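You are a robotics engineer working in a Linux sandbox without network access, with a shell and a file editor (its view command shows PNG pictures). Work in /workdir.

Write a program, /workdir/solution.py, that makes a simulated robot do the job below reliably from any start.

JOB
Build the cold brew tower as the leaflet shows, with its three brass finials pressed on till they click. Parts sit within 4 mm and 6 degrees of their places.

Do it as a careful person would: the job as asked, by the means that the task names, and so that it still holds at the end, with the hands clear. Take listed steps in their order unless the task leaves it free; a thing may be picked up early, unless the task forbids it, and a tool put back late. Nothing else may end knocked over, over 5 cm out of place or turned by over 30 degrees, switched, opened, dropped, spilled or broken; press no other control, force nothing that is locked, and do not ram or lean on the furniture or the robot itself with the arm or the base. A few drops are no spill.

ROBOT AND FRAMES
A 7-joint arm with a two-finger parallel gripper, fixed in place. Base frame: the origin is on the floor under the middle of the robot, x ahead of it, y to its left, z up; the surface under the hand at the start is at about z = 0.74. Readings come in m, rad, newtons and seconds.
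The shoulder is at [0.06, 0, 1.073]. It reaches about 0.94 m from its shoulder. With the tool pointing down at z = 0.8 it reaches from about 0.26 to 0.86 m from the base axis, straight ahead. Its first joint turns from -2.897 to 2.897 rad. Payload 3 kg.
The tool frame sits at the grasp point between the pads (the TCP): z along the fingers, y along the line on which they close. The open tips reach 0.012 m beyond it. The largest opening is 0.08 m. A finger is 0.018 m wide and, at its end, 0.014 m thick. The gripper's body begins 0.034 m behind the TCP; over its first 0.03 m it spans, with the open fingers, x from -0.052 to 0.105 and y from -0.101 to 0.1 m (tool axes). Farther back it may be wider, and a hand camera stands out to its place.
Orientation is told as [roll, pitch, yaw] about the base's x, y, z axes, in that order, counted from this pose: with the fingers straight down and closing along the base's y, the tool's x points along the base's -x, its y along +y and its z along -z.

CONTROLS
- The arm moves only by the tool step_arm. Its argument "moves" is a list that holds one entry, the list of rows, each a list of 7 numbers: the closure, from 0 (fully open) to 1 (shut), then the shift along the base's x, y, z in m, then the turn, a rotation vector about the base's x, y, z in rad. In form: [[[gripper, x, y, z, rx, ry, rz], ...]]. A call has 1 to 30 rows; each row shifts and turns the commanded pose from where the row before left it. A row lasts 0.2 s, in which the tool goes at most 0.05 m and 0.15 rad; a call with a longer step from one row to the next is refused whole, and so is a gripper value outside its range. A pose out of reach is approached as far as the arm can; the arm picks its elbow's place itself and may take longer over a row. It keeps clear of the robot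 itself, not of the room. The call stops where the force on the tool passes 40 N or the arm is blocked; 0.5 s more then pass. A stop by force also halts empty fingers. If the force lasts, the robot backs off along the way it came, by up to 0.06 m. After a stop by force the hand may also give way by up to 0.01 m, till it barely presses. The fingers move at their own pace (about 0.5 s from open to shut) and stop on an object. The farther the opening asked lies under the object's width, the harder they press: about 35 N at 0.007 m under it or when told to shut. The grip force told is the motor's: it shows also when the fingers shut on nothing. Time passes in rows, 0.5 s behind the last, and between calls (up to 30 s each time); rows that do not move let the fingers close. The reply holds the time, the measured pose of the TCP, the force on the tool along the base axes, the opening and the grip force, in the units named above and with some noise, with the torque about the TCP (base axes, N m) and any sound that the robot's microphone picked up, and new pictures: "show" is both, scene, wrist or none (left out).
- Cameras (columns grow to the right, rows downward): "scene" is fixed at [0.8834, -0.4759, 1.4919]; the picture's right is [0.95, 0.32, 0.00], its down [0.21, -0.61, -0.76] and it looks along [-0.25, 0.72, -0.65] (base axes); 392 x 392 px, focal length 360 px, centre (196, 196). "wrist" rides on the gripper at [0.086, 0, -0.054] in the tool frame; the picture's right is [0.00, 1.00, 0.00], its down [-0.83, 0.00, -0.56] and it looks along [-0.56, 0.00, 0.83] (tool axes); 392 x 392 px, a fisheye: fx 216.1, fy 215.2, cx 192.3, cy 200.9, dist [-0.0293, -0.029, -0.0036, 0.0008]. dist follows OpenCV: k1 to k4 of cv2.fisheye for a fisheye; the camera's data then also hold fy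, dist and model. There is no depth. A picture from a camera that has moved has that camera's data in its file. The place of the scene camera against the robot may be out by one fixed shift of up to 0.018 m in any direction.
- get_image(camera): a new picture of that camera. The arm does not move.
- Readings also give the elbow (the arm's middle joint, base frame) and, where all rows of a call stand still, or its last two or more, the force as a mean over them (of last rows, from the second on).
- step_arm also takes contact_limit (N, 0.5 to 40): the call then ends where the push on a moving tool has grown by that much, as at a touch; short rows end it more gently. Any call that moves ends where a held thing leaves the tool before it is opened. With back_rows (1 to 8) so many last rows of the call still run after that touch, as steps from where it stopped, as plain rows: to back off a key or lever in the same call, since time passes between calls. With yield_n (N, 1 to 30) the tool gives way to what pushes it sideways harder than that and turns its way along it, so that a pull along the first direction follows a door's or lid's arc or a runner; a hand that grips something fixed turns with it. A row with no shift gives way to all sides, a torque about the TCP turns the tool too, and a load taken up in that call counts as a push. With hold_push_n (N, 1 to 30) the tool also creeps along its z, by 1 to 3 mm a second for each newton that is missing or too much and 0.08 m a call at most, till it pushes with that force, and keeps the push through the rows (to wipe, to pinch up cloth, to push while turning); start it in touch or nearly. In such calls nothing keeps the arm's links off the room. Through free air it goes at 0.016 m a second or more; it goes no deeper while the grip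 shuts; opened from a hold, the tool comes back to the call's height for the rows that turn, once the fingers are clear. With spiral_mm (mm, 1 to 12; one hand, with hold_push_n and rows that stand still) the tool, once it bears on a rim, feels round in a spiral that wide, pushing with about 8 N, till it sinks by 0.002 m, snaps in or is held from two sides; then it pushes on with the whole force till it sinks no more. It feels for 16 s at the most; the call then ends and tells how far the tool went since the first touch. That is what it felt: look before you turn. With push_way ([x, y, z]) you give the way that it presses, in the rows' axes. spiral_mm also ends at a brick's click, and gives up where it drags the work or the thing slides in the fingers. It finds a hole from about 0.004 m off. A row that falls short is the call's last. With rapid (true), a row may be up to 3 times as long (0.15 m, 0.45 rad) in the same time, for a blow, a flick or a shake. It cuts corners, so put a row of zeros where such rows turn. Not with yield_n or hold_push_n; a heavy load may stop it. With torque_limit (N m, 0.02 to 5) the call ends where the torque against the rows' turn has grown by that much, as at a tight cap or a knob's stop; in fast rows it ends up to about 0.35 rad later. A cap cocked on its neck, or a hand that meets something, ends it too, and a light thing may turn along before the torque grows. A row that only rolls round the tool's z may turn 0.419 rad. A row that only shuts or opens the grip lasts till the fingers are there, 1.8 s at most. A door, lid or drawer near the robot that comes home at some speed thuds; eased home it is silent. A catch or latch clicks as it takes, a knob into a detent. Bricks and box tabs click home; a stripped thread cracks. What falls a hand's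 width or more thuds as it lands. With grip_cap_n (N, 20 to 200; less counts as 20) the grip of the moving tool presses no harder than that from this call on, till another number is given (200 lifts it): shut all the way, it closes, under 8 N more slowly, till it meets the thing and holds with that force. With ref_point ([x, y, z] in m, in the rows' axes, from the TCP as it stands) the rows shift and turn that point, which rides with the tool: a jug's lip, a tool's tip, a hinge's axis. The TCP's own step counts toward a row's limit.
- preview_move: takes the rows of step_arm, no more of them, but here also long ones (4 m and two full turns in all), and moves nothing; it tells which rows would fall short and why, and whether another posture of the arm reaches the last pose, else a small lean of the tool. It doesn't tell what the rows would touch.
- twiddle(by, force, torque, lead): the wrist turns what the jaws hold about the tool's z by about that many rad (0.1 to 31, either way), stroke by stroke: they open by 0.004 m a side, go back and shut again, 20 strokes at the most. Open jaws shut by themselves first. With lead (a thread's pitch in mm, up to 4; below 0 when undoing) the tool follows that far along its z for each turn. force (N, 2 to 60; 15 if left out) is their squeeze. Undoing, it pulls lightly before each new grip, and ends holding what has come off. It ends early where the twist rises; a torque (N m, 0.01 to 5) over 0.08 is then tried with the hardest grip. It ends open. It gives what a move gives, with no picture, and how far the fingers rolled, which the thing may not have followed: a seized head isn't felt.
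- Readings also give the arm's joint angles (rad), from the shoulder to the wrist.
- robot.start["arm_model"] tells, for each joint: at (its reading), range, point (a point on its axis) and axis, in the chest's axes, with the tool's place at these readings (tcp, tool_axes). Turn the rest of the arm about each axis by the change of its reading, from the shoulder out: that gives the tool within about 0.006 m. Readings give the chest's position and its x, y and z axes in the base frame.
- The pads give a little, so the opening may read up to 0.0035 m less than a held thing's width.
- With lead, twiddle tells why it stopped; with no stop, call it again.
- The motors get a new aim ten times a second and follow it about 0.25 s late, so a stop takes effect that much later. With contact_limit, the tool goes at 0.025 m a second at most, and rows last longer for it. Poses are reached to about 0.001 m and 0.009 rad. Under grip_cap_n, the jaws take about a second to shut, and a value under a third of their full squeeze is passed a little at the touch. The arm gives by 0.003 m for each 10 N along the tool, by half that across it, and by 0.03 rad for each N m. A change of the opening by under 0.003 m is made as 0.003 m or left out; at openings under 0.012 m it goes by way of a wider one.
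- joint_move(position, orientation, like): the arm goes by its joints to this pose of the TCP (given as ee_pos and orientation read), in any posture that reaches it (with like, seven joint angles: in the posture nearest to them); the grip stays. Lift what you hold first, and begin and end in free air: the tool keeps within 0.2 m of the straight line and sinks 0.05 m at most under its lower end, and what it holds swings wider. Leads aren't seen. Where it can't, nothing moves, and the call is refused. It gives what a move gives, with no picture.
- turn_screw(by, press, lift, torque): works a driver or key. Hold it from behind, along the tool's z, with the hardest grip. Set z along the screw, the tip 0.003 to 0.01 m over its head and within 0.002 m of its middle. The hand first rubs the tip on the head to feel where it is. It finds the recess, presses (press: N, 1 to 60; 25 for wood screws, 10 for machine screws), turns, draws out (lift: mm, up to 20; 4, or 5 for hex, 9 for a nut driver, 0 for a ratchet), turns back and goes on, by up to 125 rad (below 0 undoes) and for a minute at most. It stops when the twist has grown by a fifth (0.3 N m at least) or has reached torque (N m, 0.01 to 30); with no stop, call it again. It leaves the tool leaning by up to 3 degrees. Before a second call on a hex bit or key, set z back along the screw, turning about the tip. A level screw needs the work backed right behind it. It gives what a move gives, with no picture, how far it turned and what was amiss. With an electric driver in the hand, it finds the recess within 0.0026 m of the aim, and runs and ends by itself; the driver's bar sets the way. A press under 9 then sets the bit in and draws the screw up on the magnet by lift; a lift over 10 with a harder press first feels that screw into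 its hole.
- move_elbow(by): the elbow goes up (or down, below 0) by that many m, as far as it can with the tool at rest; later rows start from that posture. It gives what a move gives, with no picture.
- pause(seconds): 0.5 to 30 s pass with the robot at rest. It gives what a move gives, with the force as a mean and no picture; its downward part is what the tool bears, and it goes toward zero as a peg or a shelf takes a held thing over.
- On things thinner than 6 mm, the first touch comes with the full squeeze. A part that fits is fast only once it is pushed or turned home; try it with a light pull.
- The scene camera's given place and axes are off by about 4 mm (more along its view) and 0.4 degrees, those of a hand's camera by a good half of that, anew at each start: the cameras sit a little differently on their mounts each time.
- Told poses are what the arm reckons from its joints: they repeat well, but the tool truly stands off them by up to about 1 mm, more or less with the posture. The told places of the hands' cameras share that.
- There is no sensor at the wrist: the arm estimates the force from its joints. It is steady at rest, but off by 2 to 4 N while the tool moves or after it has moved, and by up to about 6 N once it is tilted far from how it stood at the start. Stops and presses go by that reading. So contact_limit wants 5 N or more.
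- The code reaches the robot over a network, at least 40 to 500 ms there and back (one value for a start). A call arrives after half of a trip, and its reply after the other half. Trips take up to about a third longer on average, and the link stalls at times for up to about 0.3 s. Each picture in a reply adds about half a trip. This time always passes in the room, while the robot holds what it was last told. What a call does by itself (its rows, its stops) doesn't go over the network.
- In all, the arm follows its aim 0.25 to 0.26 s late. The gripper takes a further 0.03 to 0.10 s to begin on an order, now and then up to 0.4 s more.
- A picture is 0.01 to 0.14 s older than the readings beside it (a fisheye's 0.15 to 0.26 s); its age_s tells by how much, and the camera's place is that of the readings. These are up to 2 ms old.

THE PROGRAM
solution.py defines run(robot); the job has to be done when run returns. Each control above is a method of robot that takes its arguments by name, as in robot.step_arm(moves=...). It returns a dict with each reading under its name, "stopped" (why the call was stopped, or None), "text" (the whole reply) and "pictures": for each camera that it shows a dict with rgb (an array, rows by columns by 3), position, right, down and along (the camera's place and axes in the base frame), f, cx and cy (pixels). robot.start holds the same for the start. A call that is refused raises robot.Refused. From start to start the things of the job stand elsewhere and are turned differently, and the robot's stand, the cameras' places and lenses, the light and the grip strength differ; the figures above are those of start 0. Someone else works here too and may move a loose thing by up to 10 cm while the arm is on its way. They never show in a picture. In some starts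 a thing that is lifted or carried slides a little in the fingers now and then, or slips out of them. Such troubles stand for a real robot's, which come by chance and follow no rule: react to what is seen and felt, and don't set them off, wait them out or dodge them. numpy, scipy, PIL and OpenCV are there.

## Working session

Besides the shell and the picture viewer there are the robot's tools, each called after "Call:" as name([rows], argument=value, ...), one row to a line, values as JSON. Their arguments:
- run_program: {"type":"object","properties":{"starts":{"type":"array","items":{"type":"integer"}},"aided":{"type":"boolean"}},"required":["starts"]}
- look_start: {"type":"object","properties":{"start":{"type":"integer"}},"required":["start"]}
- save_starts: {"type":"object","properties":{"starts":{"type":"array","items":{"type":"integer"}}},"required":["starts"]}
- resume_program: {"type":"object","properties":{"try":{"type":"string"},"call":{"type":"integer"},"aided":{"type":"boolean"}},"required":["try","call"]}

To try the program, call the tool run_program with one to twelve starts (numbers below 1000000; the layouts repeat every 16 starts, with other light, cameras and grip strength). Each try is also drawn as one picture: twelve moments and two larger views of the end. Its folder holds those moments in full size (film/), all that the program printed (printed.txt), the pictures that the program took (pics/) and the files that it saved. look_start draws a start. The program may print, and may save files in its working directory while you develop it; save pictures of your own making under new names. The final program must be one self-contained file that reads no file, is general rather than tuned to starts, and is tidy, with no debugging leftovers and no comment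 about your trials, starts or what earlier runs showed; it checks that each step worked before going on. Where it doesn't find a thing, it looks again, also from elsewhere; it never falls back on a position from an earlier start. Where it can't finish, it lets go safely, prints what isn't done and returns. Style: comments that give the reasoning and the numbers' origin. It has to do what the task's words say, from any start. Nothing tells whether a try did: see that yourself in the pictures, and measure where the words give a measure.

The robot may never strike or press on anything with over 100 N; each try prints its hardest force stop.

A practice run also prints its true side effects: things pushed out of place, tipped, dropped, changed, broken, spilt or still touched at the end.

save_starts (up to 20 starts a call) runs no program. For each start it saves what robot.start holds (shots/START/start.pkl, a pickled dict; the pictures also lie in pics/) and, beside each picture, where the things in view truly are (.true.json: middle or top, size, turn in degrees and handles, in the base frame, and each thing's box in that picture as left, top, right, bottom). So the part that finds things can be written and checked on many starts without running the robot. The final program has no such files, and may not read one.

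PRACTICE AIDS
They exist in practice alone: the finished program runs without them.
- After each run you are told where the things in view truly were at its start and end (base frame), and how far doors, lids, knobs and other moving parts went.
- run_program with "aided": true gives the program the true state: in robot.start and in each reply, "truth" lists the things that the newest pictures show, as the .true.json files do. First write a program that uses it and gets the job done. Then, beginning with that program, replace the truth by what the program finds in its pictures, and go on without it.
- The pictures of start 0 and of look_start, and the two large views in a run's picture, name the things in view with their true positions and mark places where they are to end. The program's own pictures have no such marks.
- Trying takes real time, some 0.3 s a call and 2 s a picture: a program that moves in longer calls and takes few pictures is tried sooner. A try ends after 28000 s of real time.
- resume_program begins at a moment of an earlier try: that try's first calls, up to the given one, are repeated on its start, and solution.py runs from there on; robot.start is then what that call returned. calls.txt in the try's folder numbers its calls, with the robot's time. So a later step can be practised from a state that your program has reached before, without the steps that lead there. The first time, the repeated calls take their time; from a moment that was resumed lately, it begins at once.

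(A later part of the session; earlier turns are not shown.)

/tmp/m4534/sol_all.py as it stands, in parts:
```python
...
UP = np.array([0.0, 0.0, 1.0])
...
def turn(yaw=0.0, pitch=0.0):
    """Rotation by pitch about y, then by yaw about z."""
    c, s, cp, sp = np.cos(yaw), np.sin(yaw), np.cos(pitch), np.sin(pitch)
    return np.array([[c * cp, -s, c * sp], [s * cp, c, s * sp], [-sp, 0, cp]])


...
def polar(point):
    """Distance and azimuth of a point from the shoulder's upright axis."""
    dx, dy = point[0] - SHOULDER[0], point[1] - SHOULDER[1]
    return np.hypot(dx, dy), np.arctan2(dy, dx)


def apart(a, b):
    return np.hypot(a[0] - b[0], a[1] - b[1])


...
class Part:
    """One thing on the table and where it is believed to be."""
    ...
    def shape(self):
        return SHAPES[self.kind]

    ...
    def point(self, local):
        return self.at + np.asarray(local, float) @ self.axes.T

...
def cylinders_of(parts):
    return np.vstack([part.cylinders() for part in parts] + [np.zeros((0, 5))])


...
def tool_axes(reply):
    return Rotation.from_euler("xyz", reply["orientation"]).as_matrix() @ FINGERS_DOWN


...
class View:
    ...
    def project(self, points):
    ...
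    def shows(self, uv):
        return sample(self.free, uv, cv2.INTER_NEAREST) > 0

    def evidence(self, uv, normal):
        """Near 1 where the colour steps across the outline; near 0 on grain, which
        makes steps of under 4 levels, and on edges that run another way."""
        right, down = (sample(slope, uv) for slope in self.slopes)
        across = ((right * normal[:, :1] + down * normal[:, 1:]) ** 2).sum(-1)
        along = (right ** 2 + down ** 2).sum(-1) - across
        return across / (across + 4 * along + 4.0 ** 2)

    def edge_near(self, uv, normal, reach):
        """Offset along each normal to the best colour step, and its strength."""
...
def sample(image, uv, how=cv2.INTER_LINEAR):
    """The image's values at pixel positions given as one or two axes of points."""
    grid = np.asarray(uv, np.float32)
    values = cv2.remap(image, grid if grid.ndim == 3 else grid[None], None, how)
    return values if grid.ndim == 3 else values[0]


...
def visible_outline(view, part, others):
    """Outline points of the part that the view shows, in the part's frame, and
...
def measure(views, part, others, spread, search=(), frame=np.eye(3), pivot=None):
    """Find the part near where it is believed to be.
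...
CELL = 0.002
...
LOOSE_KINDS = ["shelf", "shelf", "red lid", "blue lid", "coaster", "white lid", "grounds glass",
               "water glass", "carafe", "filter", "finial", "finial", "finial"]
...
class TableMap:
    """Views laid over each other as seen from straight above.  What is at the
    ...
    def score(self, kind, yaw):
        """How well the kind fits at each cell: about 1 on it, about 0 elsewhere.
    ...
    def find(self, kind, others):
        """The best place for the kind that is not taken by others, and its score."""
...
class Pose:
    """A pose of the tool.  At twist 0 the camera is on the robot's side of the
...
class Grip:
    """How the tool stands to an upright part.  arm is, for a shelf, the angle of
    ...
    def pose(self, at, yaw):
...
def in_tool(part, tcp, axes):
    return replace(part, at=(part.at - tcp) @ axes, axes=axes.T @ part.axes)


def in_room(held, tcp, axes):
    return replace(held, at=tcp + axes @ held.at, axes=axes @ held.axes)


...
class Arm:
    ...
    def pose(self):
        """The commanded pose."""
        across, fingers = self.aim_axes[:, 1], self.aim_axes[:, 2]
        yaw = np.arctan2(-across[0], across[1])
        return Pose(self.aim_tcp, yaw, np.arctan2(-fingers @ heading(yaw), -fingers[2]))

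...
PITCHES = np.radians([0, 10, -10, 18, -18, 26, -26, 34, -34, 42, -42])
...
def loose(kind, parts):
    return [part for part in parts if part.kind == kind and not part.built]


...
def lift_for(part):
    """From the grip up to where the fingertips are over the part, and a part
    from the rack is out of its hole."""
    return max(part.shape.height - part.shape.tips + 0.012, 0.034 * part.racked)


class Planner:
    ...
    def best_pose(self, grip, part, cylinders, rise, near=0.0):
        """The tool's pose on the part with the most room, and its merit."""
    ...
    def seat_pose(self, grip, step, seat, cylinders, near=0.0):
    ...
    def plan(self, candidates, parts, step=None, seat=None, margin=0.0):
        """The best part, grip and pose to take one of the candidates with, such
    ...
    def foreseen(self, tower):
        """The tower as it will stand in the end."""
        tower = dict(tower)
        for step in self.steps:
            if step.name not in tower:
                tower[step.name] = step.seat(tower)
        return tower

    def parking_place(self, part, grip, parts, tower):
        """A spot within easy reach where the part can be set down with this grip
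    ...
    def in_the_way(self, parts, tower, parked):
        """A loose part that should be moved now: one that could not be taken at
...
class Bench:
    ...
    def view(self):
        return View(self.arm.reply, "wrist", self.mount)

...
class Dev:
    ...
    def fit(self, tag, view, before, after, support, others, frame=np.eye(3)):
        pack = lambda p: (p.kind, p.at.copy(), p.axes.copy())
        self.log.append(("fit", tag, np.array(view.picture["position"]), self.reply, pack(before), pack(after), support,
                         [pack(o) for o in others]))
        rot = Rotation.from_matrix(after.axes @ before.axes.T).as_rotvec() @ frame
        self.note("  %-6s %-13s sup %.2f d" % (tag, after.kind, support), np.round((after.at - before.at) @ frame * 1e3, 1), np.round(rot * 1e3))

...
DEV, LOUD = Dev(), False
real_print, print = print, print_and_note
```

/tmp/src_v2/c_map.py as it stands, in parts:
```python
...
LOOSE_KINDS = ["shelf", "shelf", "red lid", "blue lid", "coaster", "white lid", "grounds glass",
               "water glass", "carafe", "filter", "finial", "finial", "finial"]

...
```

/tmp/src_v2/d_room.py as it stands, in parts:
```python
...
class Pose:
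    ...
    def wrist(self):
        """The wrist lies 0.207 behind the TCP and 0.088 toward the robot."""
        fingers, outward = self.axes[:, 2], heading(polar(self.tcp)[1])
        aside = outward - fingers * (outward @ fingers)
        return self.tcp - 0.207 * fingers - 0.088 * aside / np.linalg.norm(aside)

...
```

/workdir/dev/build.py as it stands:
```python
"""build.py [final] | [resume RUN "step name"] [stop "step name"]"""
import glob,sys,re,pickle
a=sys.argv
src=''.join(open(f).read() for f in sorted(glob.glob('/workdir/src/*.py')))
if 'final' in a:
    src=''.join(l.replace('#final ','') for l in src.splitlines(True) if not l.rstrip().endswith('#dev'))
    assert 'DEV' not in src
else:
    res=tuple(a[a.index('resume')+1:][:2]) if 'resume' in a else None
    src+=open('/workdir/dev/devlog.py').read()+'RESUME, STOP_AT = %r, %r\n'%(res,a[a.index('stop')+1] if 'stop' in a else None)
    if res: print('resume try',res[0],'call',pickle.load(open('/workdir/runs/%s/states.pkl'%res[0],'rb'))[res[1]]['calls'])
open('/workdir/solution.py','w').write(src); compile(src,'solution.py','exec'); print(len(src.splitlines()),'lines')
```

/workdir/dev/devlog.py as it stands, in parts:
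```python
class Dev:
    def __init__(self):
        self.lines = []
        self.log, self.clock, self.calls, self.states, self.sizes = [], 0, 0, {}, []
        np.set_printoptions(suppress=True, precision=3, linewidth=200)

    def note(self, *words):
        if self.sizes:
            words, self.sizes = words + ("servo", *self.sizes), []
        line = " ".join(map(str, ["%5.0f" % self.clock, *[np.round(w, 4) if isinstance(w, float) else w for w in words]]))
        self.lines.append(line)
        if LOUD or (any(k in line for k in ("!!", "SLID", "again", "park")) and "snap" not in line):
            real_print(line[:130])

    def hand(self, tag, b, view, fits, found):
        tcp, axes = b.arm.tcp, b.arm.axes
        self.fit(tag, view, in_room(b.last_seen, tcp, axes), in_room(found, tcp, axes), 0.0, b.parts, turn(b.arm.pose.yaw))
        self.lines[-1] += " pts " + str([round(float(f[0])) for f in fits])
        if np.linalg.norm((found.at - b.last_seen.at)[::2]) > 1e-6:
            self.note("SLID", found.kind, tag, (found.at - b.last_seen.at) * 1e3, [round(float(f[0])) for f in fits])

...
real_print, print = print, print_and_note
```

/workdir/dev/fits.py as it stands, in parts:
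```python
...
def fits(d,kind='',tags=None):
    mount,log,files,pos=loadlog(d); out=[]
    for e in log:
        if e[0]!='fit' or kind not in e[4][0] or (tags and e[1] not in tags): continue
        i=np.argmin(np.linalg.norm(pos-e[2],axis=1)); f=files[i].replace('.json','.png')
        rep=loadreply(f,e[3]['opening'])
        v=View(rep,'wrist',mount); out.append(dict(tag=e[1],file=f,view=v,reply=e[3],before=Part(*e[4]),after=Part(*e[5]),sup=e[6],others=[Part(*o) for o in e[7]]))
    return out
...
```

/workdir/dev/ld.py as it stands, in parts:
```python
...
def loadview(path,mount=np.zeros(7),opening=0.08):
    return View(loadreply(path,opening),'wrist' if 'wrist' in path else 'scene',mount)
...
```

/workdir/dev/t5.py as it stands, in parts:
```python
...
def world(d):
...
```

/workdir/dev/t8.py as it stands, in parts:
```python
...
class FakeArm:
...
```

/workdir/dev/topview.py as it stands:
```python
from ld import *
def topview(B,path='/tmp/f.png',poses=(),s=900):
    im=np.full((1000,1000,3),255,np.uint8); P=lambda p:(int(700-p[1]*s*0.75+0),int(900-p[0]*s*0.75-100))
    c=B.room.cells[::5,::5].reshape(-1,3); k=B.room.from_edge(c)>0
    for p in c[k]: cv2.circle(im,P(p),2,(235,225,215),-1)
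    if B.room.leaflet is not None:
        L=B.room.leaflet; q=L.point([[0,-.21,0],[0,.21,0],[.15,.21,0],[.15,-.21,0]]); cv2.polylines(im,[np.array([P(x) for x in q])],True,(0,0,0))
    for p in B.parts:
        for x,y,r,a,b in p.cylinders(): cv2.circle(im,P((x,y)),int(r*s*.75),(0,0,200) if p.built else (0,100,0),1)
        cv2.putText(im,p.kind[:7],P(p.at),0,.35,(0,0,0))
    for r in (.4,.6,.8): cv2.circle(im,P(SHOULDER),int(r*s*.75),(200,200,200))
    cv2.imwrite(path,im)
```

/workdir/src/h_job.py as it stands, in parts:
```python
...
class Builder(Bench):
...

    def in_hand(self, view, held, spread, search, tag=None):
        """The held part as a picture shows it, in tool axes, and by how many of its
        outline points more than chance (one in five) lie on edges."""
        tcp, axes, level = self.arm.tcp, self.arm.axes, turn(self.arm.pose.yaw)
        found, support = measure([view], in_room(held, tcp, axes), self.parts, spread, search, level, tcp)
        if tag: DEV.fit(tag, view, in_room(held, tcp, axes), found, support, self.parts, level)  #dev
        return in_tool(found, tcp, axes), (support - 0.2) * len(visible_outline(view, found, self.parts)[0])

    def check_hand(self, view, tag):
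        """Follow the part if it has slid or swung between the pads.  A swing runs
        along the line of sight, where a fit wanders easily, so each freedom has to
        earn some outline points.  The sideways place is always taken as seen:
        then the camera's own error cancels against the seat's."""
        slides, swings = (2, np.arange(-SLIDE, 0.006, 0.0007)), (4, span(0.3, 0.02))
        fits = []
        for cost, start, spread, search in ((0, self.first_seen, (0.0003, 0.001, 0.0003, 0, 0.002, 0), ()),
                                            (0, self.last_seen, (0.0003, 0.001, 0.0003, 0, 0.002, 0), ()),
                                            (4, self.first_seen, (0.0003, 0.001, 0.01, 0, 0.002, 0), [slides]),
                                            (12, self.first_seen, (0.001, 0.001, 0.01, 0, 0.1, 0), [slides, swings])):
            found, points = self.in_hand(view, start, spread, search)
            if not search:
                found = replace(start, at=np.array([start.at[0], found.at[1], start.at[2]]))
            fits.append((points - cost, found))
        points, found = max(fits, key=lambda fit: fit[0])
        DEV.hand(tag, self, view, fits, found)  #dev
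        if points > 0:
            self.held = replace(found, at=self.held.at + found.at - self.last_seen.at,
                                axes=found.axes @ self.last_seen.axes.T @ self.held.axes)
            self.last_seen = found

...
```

View /tmp/f.png

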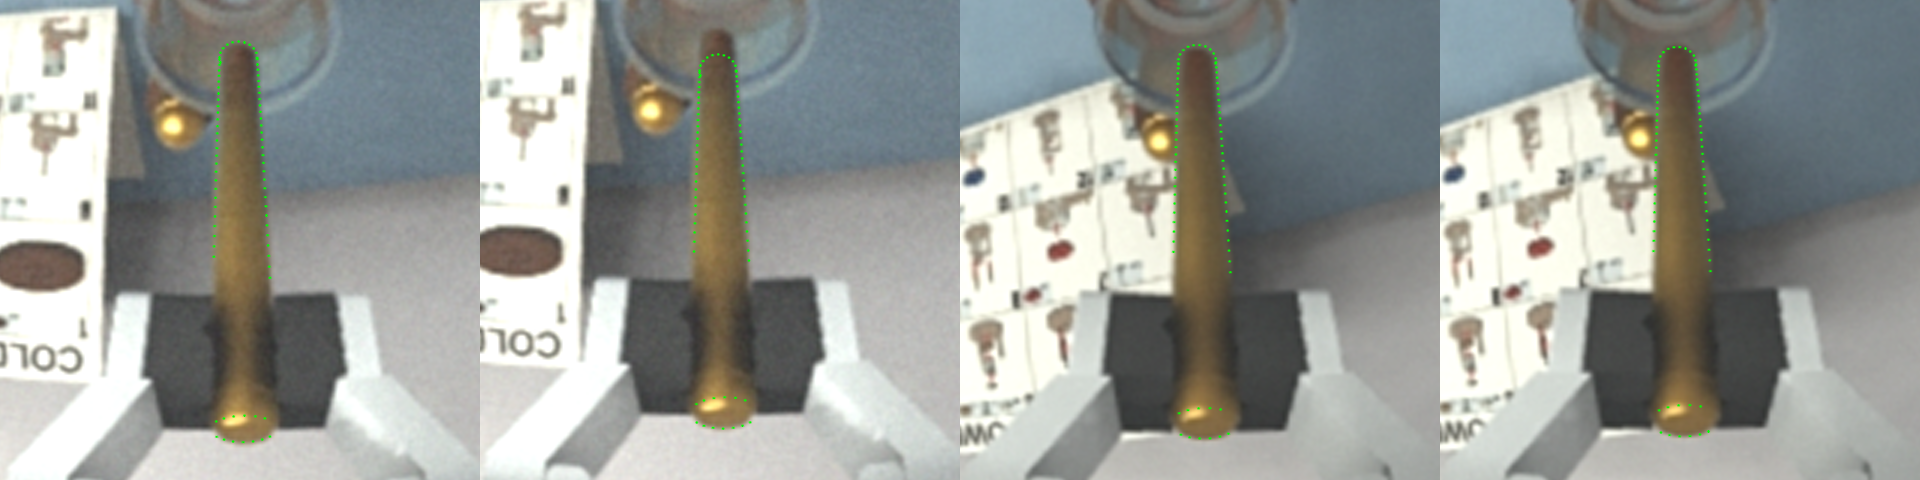

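```bash
cd /workdir && python3 - <<'E'
p='src/h_job.py'; s=open(p).read()
a=s.index('    def in_hand('); b=s.index('    def check_hand')
s=s[:a]+'''    def in_hand(self, view, held, spread, search, tag=None):
        """The held part as a picture shows it, in tool axes, and by how many of its
        outline points more than chance (one in five) lie on edges.  Slides and
        swings run up the picture, so only edges across that way count."""
        tcp, axes, level = self.arm.tcp, self.arm.axes, turn(self.arm.pose.yaw)
        found, support = measure([view], in_room(held, tcp, axes), self.parts, spread, search, level, tcp)
        if tag: DEV.fit(tag, view, in_room(held, tcp, axes), found, support, self.parts, level)  #dev
        points, normals = visible_outline(view, found, self.parts)
        if not len(points):
            return held, 0.0
        uv = view.project(found.point(points))
        offset, _ = view.edge_near(uv, normals, 2)
        on_edge = view.evidence(uv + offset[:, None] * normals, normals) * np.exp(-offset ** 2 / 2)
        return in_tool(found, tcp, axes), (on_edge - 0.2) @ normals[:, 1] ** 2

'''+s[b:]
s=s.replace('(4, self.first_seen, (0.0003, 0.001, 0.01','(0, self.first_seen, (0.0003, 0.001, 0.01').replace('(12, self.first_seen','(0, self.first_seen')
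open(p,'w').write(s)
E
cat > dev/t10.py <<'E'
from t8 import *
import collections
T=collections.defaultdict(list)
for d in sys.argv[1:]:
    F=fits(d,'',['ref','hand','touch']); B=Builder.__new__(Builder); B.arm=A=FakeArm(); seen=set(); S.DEV.fit=lambda *a,**k:None; n=0
    for f in F:
        if f['file'] in seen: continue
        seen.add(f['file']); k=f['before'].kind
        r=f['reply']; A.tcp=np.array(r['ee_pos']); A.axes=tool_axes(r); A.pose=Pose(A.tcp,r['orientation'][2],r['orientation'][1]); B.parts=f['others']
        if f['tag']=='ref':
            H=in_tool(f['before'],A.tcp,A.axes); B.first_seen,pts=B.in_hand(f['view'],H,(0.001,0.001,0.0007,0,0.005,0),()); H.at[1]=B.first_seen.at[1]=0; n=0
        elif n<3:
            n+=1; B.held=H; B.last_seen=B.first_seen; res=[]; S.DEV.hand=lambda tag,b,v,fits,found: res.append(fits)
            B.check_hand(f['view'],'hand'); R=res[0]
            T[k].append((d[-2:],f['file'][-13:-10],R[0][0],R[2][0]-R[0][0],R[3][0]-max(R[0][0],R[2][0]),(R[2][1].at-R[0][1].at)[2]*1e3,(R[3][1].at-R[0][1].at)[::2]*1e3))
pickle.dump(dict(T),open('/tmp/t10_%s.pkl'%sys.argv[1][-2:],'wb'))
E
(python3 dev/t10.py runs/023_start32 runs/023_start33 runs/022_start24 & python3 dev/t10.py runs/023_start34 runs/023_start35 runs/019_start24; wait) 2>&1 | tail -5
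cat > dev/t10s.py <<'E'
import pickle,glob,collections,numpy as np
T=collections.defaultdict(list)
for f in glob.glob('/tmp/t10_*.pkl'):
    for k,v in pickle.load(open(f,'rb')).items(): T[k]+=v
for k,v in T.items():
    print('%-13s n %d still min %.0f med %.0f'%(k,len(v),min(x[2] for x in v),np.median([x[2] for x in v])))
    print('    slide',' '.join('%s/%s:%.0f+%.1f(%.1f)'%(*x[:4],x[5]) for x in sorted(v,key=lambda x:-x[3])[:4]))
    print('    swing',' '.join('%s/%s:%.0f+%.1f(%.0f,%.0f)'%(*x[:3],x[4],*x[6]) for x in sorted(v,key=lambda x:-x[4])[:4]))
E
python3 dev/t10s.py
```

```text
filter        n 16 still min -1 med 21
    slide 33/226:-0+19.8(16.0) 33/233:-1+9.6(10.5) 33/231:0+2.0(0.8) 34/238:23+0.7(0.6)
    swing 33/233:-1+11.2(8,5) 35/213:21+1.6(-1,0) 35/210:26+1.3(-1,0) 32/225:21+1.3(-1,0)
blue lid      n 10 still min 57 med 66
    slide 24/469:72+0.3(0.5) 34/061:74+0.1(0.1) 34/065:67+0.0(0.0) 24/481:65+0.0(-0.0)
    swing 32/063:71+6.8(-1,0) 32/433:65+4.9(-0,1) 32/436:57+3.3(-0,1) 32/067:63+2.9(-1,0)
walnut post   n 24 still min 8 med 11
    slide 32/098:10+1.3(0.2) 33/120:13+1.0(-0.5) 34/083:18+0.9(0.2) 32/079:11+0.8(0.2)
    swing 32/120:12+4.0(2,0) 33/080:12+2.8(1,-0) 35/093:11+1.3(1,0) 33/076:10+0.8(-1,-0)
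coaster       n 12 still min 29 med 70
    slide 33/133:29+38.5(1.6) 33/137:35+26.6(1.7) 33/140:32+23.9(1.2) 32/140:56+9.2(-0.9)
    swing 33/133:29+27.9(2,1) 33/140:32+16.2(2,0) 33/137:35+13.7(1,3) 32/140:56+1.9(-0,-1)
carafe        n 12 still min 99 med 106
    slide 32/155:99+0.8(-0.5) 34/162:115+0.7(-0.6) 35/131:109+0.3(-0.0) 34/158:112+0.3(-0.4)
    swing 33/160:108+3.9(1,-0) 33/155:106+2.2(1,0) 33/152:103+2.0(1,0) 32/159:101+0.9(1,-0)
white lid     n 12 still min 61 med 65
    slide 34/185:72+0.4(0.4) 32/176:62+0.3(0.2) 32/172:61+0.1(-0.1) 34/179:66+-0.1(0.1)
    swing 33/177:64+5.2(1,0) 33/174:65+4.5(1,0) 34/175:65+2.7(-0,0) 34/179:66+2.0(-0,0)
shelf         n 20 still min -8 med 93
    slide 24/359:7+43.2(6.6) 24/349:5+42.2(6.5) 24/356:-8+42.2(6.8) 24/349:4+39.8(7.7)
    swing 24/349:4+70.7(-1,6) 24/349:5+67.8(-1,5) 24/356:-8+65.4(-1,5) 24/359:7+57.1(-1,5)
grounds glass n 10 still min 126 med 133
    slide 34/222:139+1.1(0.3) 24/234:134+0.4(-0.1) 32/211:126+0.3(-0.3) 24/228:129+0.1(-0.2)
    swing 33/213:137+1.2(1,0) 33/209:126+1.0(1,0) 24/228:129+0.8(-0,-0) 24/234:134+0.2(-0,-0)
red lid       n 11 still min 55 med 66
    slide 32/251:59+0.2(-0.0) 32/246:63+0.2(0.1) 35/238:67+0.1(0.3) 34/268:66+0.1(0.2)
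    swing 24/277:55+3.1(-1,0) 32/243:66+2.9(-1,1) 32/251:59+1.8(-1,0) 34/256:71+1.1(-0,1)
beech post    n 24 still min 6 med 19
    slide 35/296:6+3.9(0.7) 35/255:18+1.6(-0.6) 35/287:10+1.3(0.4) 34/320:19+1.0(-0.3)
    swing 32/271:17+3.6(1,-0) 35/296:6+3.0(1,1) 32/262:17+1.1(1,-0) 35/287:10+0.8(1,0)
finial        n 22 still min 5 med 9
    slide 33/042:5+6.2(0.9) 32/354:7+2.2(-0.7) 35/333:7+2.0(-0.6) 24/398:8+2.0(-0.8)
    swing 24/380:6+1.0(1,-1) 32/350:9+0.9(-0,0) 24/373:10+0.3(0,-1) 24/370:11+0.2(0,-0)
water glass   n 10 still min 127 med 147
    slide 35/390:156+0.6(-0.4) 33/062:149+0.5(-0.1) 24/436:127+0.1(0.2) 34/044:200+0.1(0.1)
    swing 33/062:149+1.7(1,-0) 34/048:194+1.4(-0,0) 32/398:128+1.2(-0,0) 34/044:200+1.0(-0,0)
needle        n 9 still min 2 med 5
    slide 32/416:4+0.3(-0.3) 32/411:7+0.2(-0.1) 32/420:2+0.2(0.2) 24/449:4+0.1(0.2)
    swing 32/416:4+2.9(-10,1) 35/413:6+2.4(-8,-1) 24/446:5+2.1(-1,0) 32/411:7+0.5(-1,0)
```

```bash
cd /workdir && python3 - <<'E'
p='src/h_job.py'; s=open(p).read()
s=s.replace('(0, self.first_seen, (0.0003, 0.001, 0.01,','(3, self.first_seen, (0.0003, 0.001, 0.01,').replace('(0, self.first_seen, (0.001, 0.001, 0.01,','(8, self.first_seen, (0.001, 0.001, 0.01,')
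open(p,'w').write(s)
E
cd dev && python3 - <<'E'
from t5 import *
from topview import topview
B=world('/workdir/runs/009_start23'); P=B.planner; topview(B)
print([(p.kind,np.round(polar(p.at),2)) for p in B.parts if p.kind in('finial','base')])
for _ in range(10):
    p=P.in_the_way(B.parts,B.tower,B.parked)
    if p is None: break
    _,g,pose=P.plan([p],B.parts); spot=P.parking_place(p,g,B.parts,B.tower); print('PARK',p.kind,np.round(polar(p.at),2),np.round(polar(spot.at),2)); B.parts.remove(p); B.parts.append(spot); B.parked.append(spot)
for p in loose('finial',B.parts): print(np.round(polar(p.at),2),P.plan([p],B.parts) is not None)
seats=P.foreseen(B.tower); cyl=cylinders_of([v for k,v in seats.items() if k not in('finial 3','water glass','needle','blue lid')])
st=[s for s in P.steps if s.name=='finial 3'][0]; print(polar(seats['finial 3'].at))
for pitch in PITCHES: print(round(np.degrees(pitch)),P.seat_pose(Grip('finial',pitch),st,seats['finial 3'],cyl)[0],[round(P.best_pose(Grip('finial',pitch),p,np.vstack([cyl,cylinders_of(o for o in B.parts if o.kind in('rack','water glass','needle','blue lid'))]),lift_for(p))[0],4) for p in loose('finial',B.parts)])
E
```

```text
[('base', array([0.56, 0.6 ])), ('finial', array([0.65, 0.89])), ('finial', array([0.35, 0.38])), ('finial', array([0.96, 0.97]))]
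PARK white lid [0.58 0.29] [0.52 0.26]
[0.65 0.89] True
[0.35 0.38] True
[0.96 0.97] False
(np.float64(0.5408029844243994), np.float64(0.47895155467963946))
0 0.009999990463256836 [np.float64(0.012), np.float64(0.012), -inf]
10 0.009826302528381348 [np.float64(0.012), np.float64(0.012), -inf]
-10 0.009826302528381348 [np.float64(0.012), np.float64(0.012), -inf]
18 0.009690999984741211 [np.float64(0.012), np.float64(0.012), -inf]
-18 0.009690999984741211 [np.float64(0.012), np.float64(0.012), -inf]
26 0.009561657905578613 [np.float64(0.012), np.float64(0.012), -inf]
-26 0.009561657905578613 [np.float64(0.0114), np.float64(0.0114), -inf]
34 0.009440779685974121 [np.float64(0.0114), np.float64(0.012), -inf]
-34 0.009440779685974121 [-inf, -inf, -inf]
42 0.0093308687210083 [np.float64(0.0113), np.float64(0.0119), -inf]
-42 0.0093308687210083 [-inf, -inf, -inf]
```

```bash
cd /workdir && cat dev/t3.py | head -30; python3 - <<'E'
import sys; sys.path.insert(0,'dev')
from ld import *
d='runs/009_start23'
print(sorted(os.listdir(d)))
T=json.load(open(d+'/log.json'))['truth']; print([(t['name'],t['centre']) for t in T if 'finial' in t['name']])
print([(p.kind,np.round(p.at[:2],3),round(float(s),2)) for p,s in pickle.load(open(d+'/found.pkl','rb')) ][-4:])
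m=np.load(d+'/mount7.npy'); V=[loadview(f,m) for f in sorted(glob.glob(f'{d}/pics/*wrist.png'))]
M=TableMap(V,np.array([.52,.32]),.6); tot=np.zeros(M.cells.shape,np.float32); W=np.zeros(M.cells.shape[:2])
for v in V:
    p=M.cells+.012*UP; uv=v.project(p); w=v.shows(uv)*(0.3/np.linalg.norm(p-v.eye,axis=-1))**4; tot+=w[...,None]*sample(v.rgb,uv); W+=w
im=(tot/(W[...,None]+1e-9)*1.3).clip(0,255).astype(np.uint8)[...,::-1].copy()
for k,at,*_ in pickle.load(open(d+'/world.pkl','rb'))[0]:
    if k=='finial': cv2.circle(im,tuple(((at[:2]-M.cells[0,0,:2])/CELL).astype(int)),12,(0,0,255),1)
cv2.imwrite('/tmp/f.png',cv2.resize(im[::-1],None,fx=1.4,fy=1.4))
E
```

```text
from ld import *
ims=[]
for s in (16,19,24,29,23,27):
    d='runs/009_start%d'%s; T=json.load(open(d+'/log.json'))['truth']; m=np.load(d+'/mount7.npy')
    V=[loadview(f,m) for f in sorted(glob.glob(f'{d}/pics/*wrist.png'))]
    c=[t for t in T if 'carafe' in t['name']][0]['centre']
    M=TableMap(V,c,0.13)
    w,g,l=M.layer(0.058); w2,g2,l2=M.layer(0.03)
    row=[(l*2+.5),(w*3+.5),(g2*12+.5),(l2*2+.5)]
    ims+=[(np.clip(x,0,1)*255).astype(np.uint8)[::-1,:,None].repeat(3,2) for x in row]
mont(ims,'v/a.png',8,1.45)
d='runs/009_start16'; m=np.load(d+'/mount7.npy'); b=pickle.load(open(d+'/found.pkl','rb'))[0][0]
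mont([overlay(loadview(d+'/pics/%03d_wrist.png'%i,m),[b],scale=3,box=bx) for i,bx in ((3,130),(17,170),(20,230))],'v/b.png',3,1)
['calls.txt', 'film', 'film.png', 'found.pkl', 'log.json', 'mount.npy', 'mount7.npy', 'pics', 'printed.txt', 'solution.py', 'world.pkl']
[]Traceback (most recent call last):
  File "<stdin>", line 6, in <module>
ValueError: too many values to unpack (expected 2)
```

```bash
cd /workdir && python3 - <<'E'
import sys; sys.path.insert(0,'dev')
from ld import *
d='runs/009_start23'
m=np.load(d+'/mount7.npy'); V=[loadview(f,m) for f in sorted(glob.glob(f'{d}/pics/*wrist.png'))]
M=TableMap(V,np.array([.52,.32]),.6); tot=np.zeros(M.cells.shape,np.float32); W=np.zeros(M.cells.shape[:2])
for v in V:
    p=M.cells+.012*UP; uv=v.project(p); w=v.shows(uv)*(0.3/np.linalg.norm(p-v.eye,axis=-1))**4; tot+=w[...,None]*sample(v.rgb,uv); W+=w
im=(tot/(W[...,None]+1e-9)*1.3).clip(0,255).astype(np.uint8)[...,::-1].copy()
P=[Part(*p) for p in pickle.load(open(d+'/world.pkl','rb'))[0]]
O=[p for p in P if p.kind!='finial']
for _ in range(5):
    f,s=M.find('finial',O); O.append(f); print(f.at,s); cv2.circle(im,tuple(((f.at[:2]-M.cells[0,0,:2])/CELL).astype(int)),12,(0,0,255) if _<3 else (0,255,0),1)
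cv2.imwrite('/tmp/f.png',cv2.resize(im[::-1],None,fx=1.4,fy=1.4))
E
```

```text
[0.468 0.506 0.74 ] 0.9815877
[0.382 0.128 0.74 ] 0.9365798
[0.602 0.788 0.74 ] 0.36203578
[0.594 0.774 0.74 ] 0.15963262
[0.714 0.8   0.74 ] 0.10008875
```

View /tmp/f.png

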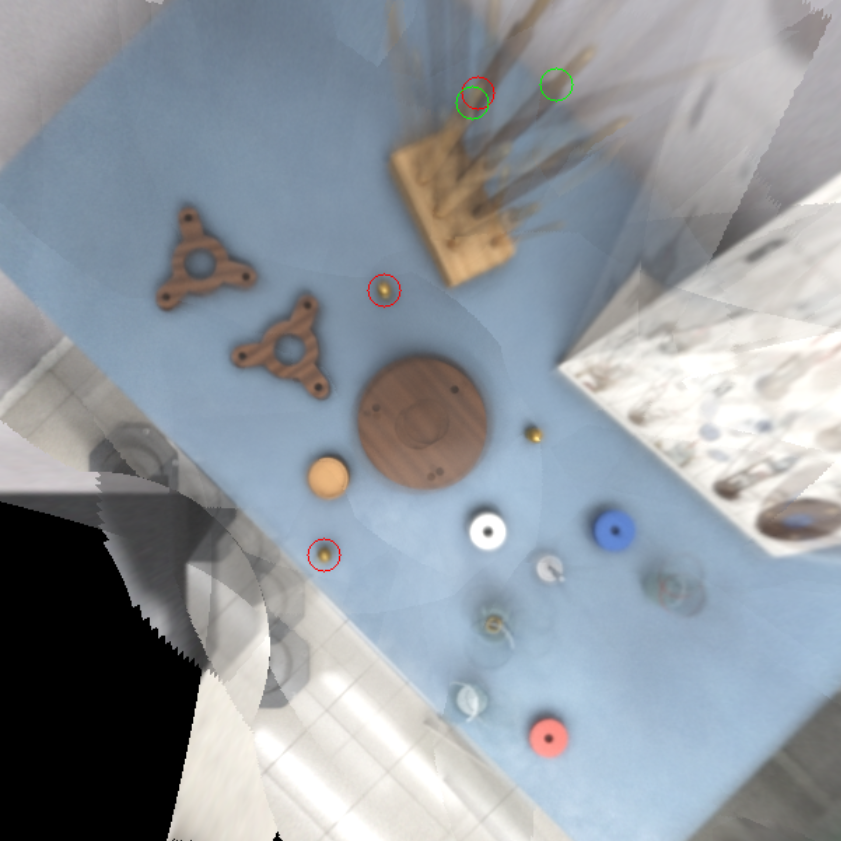

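```bash
cd /workdir && python3 - <<'E'
import sys; sys.path.insert(0,'dev')
from ld import *
d='runs/009_start23'
m=np.load(d+'/mount7.npy'); V=[loadview(f,m) for f in sorted(glob.glob(f'{d}/pics/*wrist.png'))]
M=TableMap(V,np.array([.52,.32]),.6)
P=[Part(*p) for p in pickle.load(open(d+'/world.pkl','rb'))[0]]
j,i=int(533/1.4),600-int(435/1.4); at=M.cells[i,j]; print(at)
print([(p.kind,round(apart(p.at,at),3)) for p in P if apart(p.at,at)<.12])
s=M.score('finial',0); print(s[i-3:i+4,j-3:j+4].max())
T=json.load(open(d+'/log.json'))['truth']; print([(t['name'],t['centre']) for t in T if 'glass' in t['name']]); print([(p.kind,p.at) for p in P if p.shape.clear])
O=[p for p in P[:9]]
for k in LOOSE_KINDS:
    f,s=M.find(k,O); f2,s2=M.find(k,O+[f]); O.append(f); print(k,f.at[:2],'%.2f  next %.2f'%(s,s2),f2.at[:2])
E
```

```text
[0.68 0.3  0.74]
[('carafe', np.float64(0.006))]
0.97342455
[('straight glass carafe', [0.593, -0.079, 0.776]), ('short grounds glass', [0.867, 0.08, 0.768]), ('tall water glass', [0.627, 0.029, 0.777])]
[('grounds glass', array([0.864, 0.079, 0.74 ])), ('water glass', array([0.626, 0.029, 0.74 ])), ('carafe', array([0.682, 0.305, 0.74 ]))]
shelf [0.332 0.42 ] 1.00  next 1.00 [0.206 0.542]
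shelf [0.206 0.542] 1.00  next 0.32 [1.058 0.178]
red lid [ 0.702 -0.13 ] 0.99  next 0.00 [ 0.818 -0.138]
blue lid [0.794 0.164] 1.00  next 0.00 [0.408 0.154]
coaster [0.39 0.24] 0.99  next 0.10 [0.46  0.488]
white lid [0.614 0.162] 1.00  next 0.53 [0.978 0.19 ]
grounds glass [0.866 0.08 ] 1.19  next 0.17 [0.818 0.06 ]
water glass [0.626 0.028] 0.69  next 0.16 [0.696 0.264]
carafe [0.682 0.304] 0.57  next 0.46 [ 0.59 -0.08]
filter [0.706 0.106] 1.00  next 0.61 [ 0.59  -0.084]
finial [0.468 0.506] 0.98  next 0.94 [0.382 0.128]
finial [0.382 0.128] 0.94  next 0.36 [0.602 0.788]
finial [0.602 0.788] 0.36  next 0.16 [0.594 0.774]
```

```bash
cd /workdir && python3 - <<'E'
p='src/c_map.py'; s=open(p).read()
s=s.replace('''"water glass", "carafe", "filter", "finial", "finial", "finial"]''','''"water glass", "filter", "finial", "finial", "finial", "carafe"]''')
open(p,'w').write(s)
p='dev/devlog.py'; s=open(p).read()
s=s.replace('''            real_print(line[:130])''','''            self.said += 1
            if self.said < 9: real_print(line[:110])''').replace("self.lines = []\n","self.lines, self.said = [], 0\n")
s=s.replace('''if np.linalg.norm((found.at - b.last_seen.at)[::2]) > 1e-6:''','''if np.linalg.norm((found.at - b.last_seen.at)[::2]) > 1e-6:''').replace('"again", "park")','"again")')
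open(p,'w').write(s)
E
python3 dev/build.py
```

```text
1836 lines
```

Call:
run_program(starts=[36,39,62,63])

```text
start 36: the program ran to its end; ended at 942 s after 460 calls; force stops 0; side effects: none; picture: runs/025_start36/film.png
truly, at the start (base frame, m): round tower base middle [0.47, 0.373, 0.753], turned -131.0 degrees; long walnut post middle [0.366, 0.75, 0.829], turned -13.0 degrees; short beech post middle [0.379, 0.696, 0.825], turned -13.0 degrees; long walnut post middle [0.415, 0.739, 0.829], turned -13.0 degrees; short beech post middle [0.427, 0.684, 0.825], turned -13.0 degrees; long walnut post middle [0.463, 0.727, 0.829], turned -13.0 degrees; short beech post middle [0.476, 0.673, 0.825], turned -13.0 degrees; three-armed shelf middle [0.272, 0.495, 0.746], turned -2.0 degrees; three-armed shelf middle [0.133, 0.664, 0.746], turned 77.0 degrees; cork coaster middle [0.661, 0.091, 0.748], turned 8.0 degrees; straight glass carafe middle [0.608, 0.513, 0.776], turned -131.0 degrees; white drip lid middle [0.455, 0.059, 0.748], turned 11.0 degrees; short grounds glass middle [0.517, 0.195, 0.768], turned 8.0 degrees; stemmed steel filter middle [0.607, 0.286, 0.78], turned 140.0 degrees; red shower lid middle [0.562, 0.023, 0.748], turned 174.0 degrees; tall water glass middle [0.58, 0.618, 0.777], turned 153.0 degrees
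truly, at the end (base frame, m): round tower base middle [0.47, 0.373, 0.753], turned -131.0 degrees; long walnut post middle [0.521, 0.328, 0.831], turned -16.0 degrees; short beech post middle [0.406, 0.351, 0.959], turned -33.0 degrees; long walnut post middle [0.483, 0.44, 0.831], turned -2.0 degrees; short beech post middle [0.483, 0.44, 0.959], turned 1.0 degrees; long walnut post middle [0.406, 0.351, 0.831], turned -29.0 degrees; short beech post middle [0.521, 0.328, 0.959], turned -5.0 degrees; three-armed shelf middle [0.474, 0.39, 0.892], turned -11.0 degrees; three-armed shelf middle [0.454, 0.368, 1.004], turned 109.0 degrees; cork coaster middle [0.471, 0.373, 0.77], turned 82.0 degrees; straight glass carafe middle [0.471, 0.373, 0.81], turned -94.0 degrees; white drip lid middle [0.471, 0.373, 0.848], turned -110.0 degrees; short grounds glass middle [0.471, 0.374, 0.906], turned 27.0 degrees; stemmed steel filter middle [0.471, 0.374, 0.923], turned 154.0 degrees; red shower lid middle [0.472, 0.374, 0.936], turned -149.0 degrees; tall water glass middle [0.47, 0.374, 1.027], turned -175.0 degrees
  484   !! stopped in row 7: the held thing left the tool; the commanded pose is now the measured one {} [ 0.2
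red lid: the red lid slipped out of the fingers
  486 again red lid [0.56  0.023 0.74 ] 0.9985078
  498   !! stopped in row 6: the held thing left the tool; the commanded pose is now the measured one {} [ 0.2
red lid: the red lid slipped out of the fingers
  501 again red lid [0.561 0.021 0.74 ] 0.9988423
  693   !! stopped in row 6: the held thing left the tool; the commanded pose is now the measured one {} [ 1. 
finial 1: the finial slipped out of the fingers
  697 again finial [0.233 0.319 0.74 ] 0.9538291
built 21 clicks 3

start 39: the program ran to its end; ended at 976 s after 475 calls; force stops 0; side effects: none; picture: runs/025_start39/film.png
truly, at the start (base frame, m): round tower base middle [0.523, 0.315, 0.753], turned -45.0 degrees; long walnut post middle [0.551, 0.702, 0.829], turned -64.0 degrees; short beech post middle [0.517, 0.657, 0.825], turned -64.0 degrees; long walnut post middle [0.573, 0.657, 0.829], turned -64.0 degrees; short beech post middle [0.539, 0.612, 0.825], turned -64.0 degrees; long walnut post middle [0.595, 0.612, 0.829], turned -64.0 degrees; short beech post middle [0.561, 0.567, 0.825], turned -64.0 degrees; three-armed shelf middle [0.343, 0.408, 0.746], turned -142.0 degrees; three-armed shelf middle [0.201, 0.56, 0.746], turned 15.0 degrees; cork coaster middle [0.389, 0.238, 0.748], turned -23.0 degrees; straight glass carafe middle [0.593, -0.079, 0.776], turned 58.0 degrees; white drip lid middle [0.616, 0.164, 0.748], turned 173.0 degrees; short grounds glass middle [0.867, 0.08, 0.768], turned -23.0 degrees; stemmed steel filter middle [0.708, 0.107, 0.78], turned -122.0 degrees; red shower lid middle [0.704, -0.132, 0.748], turned -46.0 degrees; tall water glass middle [0.627, 0.029, 0.777], turned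 176.0 degrees
truly, at the end (base frame, m): round tower base middle [0.523, 0.315, 0.753], turned -45.0 degrees; long walnut post middle [0.541, 0.25, 0.831], turned -102.0 degrees; short beech post middle [0.541, 0.25, 0.959], turned -92.0 degrees; long walnut post middle [0.457, 0.333, 0.831], turned -96.0 degrees; short beech post middle [0.457, 0.333, 0.959], turned -96.0 degrees; long walnut post middle [0.571, 0.363, 0.831], turned -98.0 degrees; short beech post middle [0.572, 0.364, 0.959], turned -97.0 degrees; three-armed shelf middle [0.527, 0.299, 0.892], turned -165.0 degrees; three-armed shelf middle [0.535, 0.327, 1.004], turned -45.0 degrees; cork coaster middle [0.524, 0.316, 0.77], turned -11.0 degrees; straight glass carafe middle [0.523, 0.315, 0.81], turned 113.0 degrees; white drip lid middle [0.523, 0.315, 0.848], turned -97.0 degrees; short grounds glass middle [0.523, 0.315, 0.906], turned 5.0 degrees; stemmed steel filter middle [0.522, 0.315, 0.923], turned -97.0 degrees; red shower lid middle [0.523, 0.316, 0.936], turned 0.0 degrees; tall water glass middle [0.523, 0.315, 1.027], turned -154.0 degrees
built 21 clicks 3

start 62: the program ran to its end; ended at 296 s after 86 calls; force stops 0; side effects: none; picture: runs/025_start62/film.png
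truly, at the start (base frame, m): round tower base middle [0.485, 0.369, 0.753], turned -46.0 degrees; long walnut post middle [0.41, 0.713, 0.829], turned -57.0 degrees; short beech post middle [0.381, 0.665, 0.825], turned -57.0 degrees; long walnut post middle [0.437, 0.67, 0.829], turned -57.0 degrees; short beech post middle [0.408, 0.622, 0.825], turned -57.0 degrees; long walnut post middle [0.464, 0.628, 0.829], turned -57.0 degrees; short beech post middle [0.435, 0.58, 0.825], turned -57.0 degrees; three-armed shelf middle [0.321, 0.513, 0.746], turned -134.0 degrees; three-armed shelf middle [0.195, 0.732, 0.746], turned 39.0 degrees; cork coaster middle [0.493, 0.148, 0.748], turned 60.0 degrees; straight glass carafe middle [0.576, 0.219, 0.776], turned 113.0 degrees; white drip lid middle [0.677, -0.048, 0.748], turned 84.0 degrees; short grounds glass middle [0.733, 0.425, 0.768], turned 154.0 degrees; stemmed steel filter middle [0.66, 0.078, 0.78], turned 11.0 degrees; red shower lid middle [0.773, 0.206, 0.748], turned 164.0 degrees; tall water glass middle [0.628, 0.47, 0.777], turned 140.0 degrees
truly, at the end (base frame, m): round tower base middle [0.485, 0.369, 0.753], turned -46.0 degrees; long walnut post middle [0.41, 0.713, 0.829], turned -57.0 degrees; short beech post middle [0.381, 0.665, 0.825], turned -57.0 degrees; long walnut post middle [0.431, 0.517, 0.75], turned -103.0 degrees; short beech post middle [0.408, 0.622, 0.825], turned -57.0 degrees; long walnut post middle [0.464, 0.628, 0.829], turned -57.0 degrees; short beech post middle [0.435, 0.58, 0.825], turned -57.0 degrees; three-armed shelf middle [0.32, 0.513, 0.746], turned -134.0 degrees; three-armed shelf middle [0.195, 0.732, 0.746], turned 39.0 degrees; cork coaster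 middle [0.493, 0.148, 0.748], turned 60.0 degrees; straight glass carafe middle [0.576, 0.219, 0.776], turned 113.0 degrees; white drip lid middle [0.677, -0.048, 0.748], turned 84.0 degrees; short grounds glass middle [0.733, 0.425, 0.768], turned 154.0 degrees; stemmed steel filter middle [0.66, 0.078, 0.78], turned 11.0 degrees; red shower lid middle [0.773, 0.206, 0.748], turned 164.0 degrees; tall water glass middle [0.787, 0.008, 0.778], turned 101.0 degrees
  185   !! stopped in row 17: the held thing left the tool; the commanded pose is now the measured one {'heard
walnut post 1: the walnut post slipped out of the fingers
  188 again walnut post [0.434 0.507 0.74 ] 0.6226219
  202 again walnut post [0.468 0.505 0.74 ] 0.8198215
  208 again walnut post [0.482 0.503 0.74 ] 0.8469126
  214 again walnut post [0.486 0.503 0.74 ] 0.8493631
  220 again walnut post [0.488 0.503 0.74 ] 0.8580489
  227 again walnut post [0.488 0.503 0.74 ] 0.8424481
walnut post 1: the walnut post was never where it was looked for
  238 again walnut post [0.488 0.503 0.74 ] 0.84468436
walnut post 1: the walnut post was never where it was looked for
walnut post 1: the walnut post was never where it was looked for
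Not finished: the walnut post 1 is not in place
built 1 clicks 0

start 63: the program ran to its end; ended at 995 s after 472 calls; force stops 0; side effects: none; picture: runs/025_start63/film.png
truly, at the start (base frame, m): round tower base middle [0.438, 0.368, 0.753], turned -45.0 degrees; long walnut post middle [0.413, 0.789, 0.829], turned -79.0 degrees; short beech post middle [0.369, 0.755, 0.825], turned -79.0 degrees; long walnut post middle [0.423, 0.74, 0.829], turned -79.0 degrees; short beech post middle [0.378, 0.706, 0.825], turned -79.0 degrees; long walnut post middle [0.432, 0.691, 0.829], turned -79.0 degrees; short beech post middle [0.388, 0.657, 0.825], turned -79.0 degrees; three-armed shelf middle [0.195, 0.401, 0.746], turned -58.0 degrees; three-armed shelf middle [0.108, 0.684, 0.746], turned 11.0 degrees; cork coaster middle [0.59, 0.011, 0.748], turned -46.0 degrees; straight glass carafe middle [0.56, 0.468, 0.776], turned -23.0 degrees; white drip lid middle [0.751, 0.291, 0.748], turned -126.0 degrees; short grounds glass middle [0.602, 0.131, 0.768], turned 50.0 degrees; stemmed steel filter middle [0.675, 0.319, 0.78], turned -37.0 degrees; red shower lid middle [0.752, 0.096, 0.748], turned -62.0 degrees; tall water glass middle [0.8, 0.206, 0.777], turned 69.0 degrees
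truly, at the end (base frame, m): round tower base middle [0.438, 0.368, 0.753], turned -45.0 degrees; long walnut post middle [0.456, 0.302, 0.831], turned -87.0 degrees; short beech post middle [0.456, 0.302, 0.959], turned -109.0 degrees; long walnut post middle [0.373, 0.385, 0.831], turned -92.0 degrees; short beech post middle [0.373, 0.385, 0.959], turned -93.0 degrees; long walnut post middle [0.486, 0.415, 0.831], turned -97.0 degrees; short beech post middle [0.487, 0.415, 0.959], turned -99.0 degrees; three-armed shelf middle [0.45, 0.379, 1.004], turned -45.0 degrees; three-armed shelf middle [0.451, 0.38, 0.892], turned -45.0 degrees; cork coaster middle [0.439, 0.368, 0.77], turned -31.0 degrees; straight glass carafe middle [0.439, 0.368, 0.81], turned -39.0 degrees; white drip lid middle [0.438, 0.367, 0.848], turned -22.0 degrees; short grounds glass middle [0.44, 0.368, 0.906], turned 80.0 degrees; stemmed steel filter middle [0.439, 0.368, 0.923], turned -20.0 degrees; red shower lid middle [0.44, 0.369, 0.936], turned -25.0 degrees; tall water glass middle [0.438, 0.367, 1.027], turned 98.0 degrees
  794 SLID finial touch [ 0.138 -0.092  0.764] [8, 9, 10, 5]
blue lid: the jaws closed to 0.0000 on the blue lid
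  954 again blue lid [0.274 0.473 0.74 ] 0.67416334
built 21 clicks 3
```

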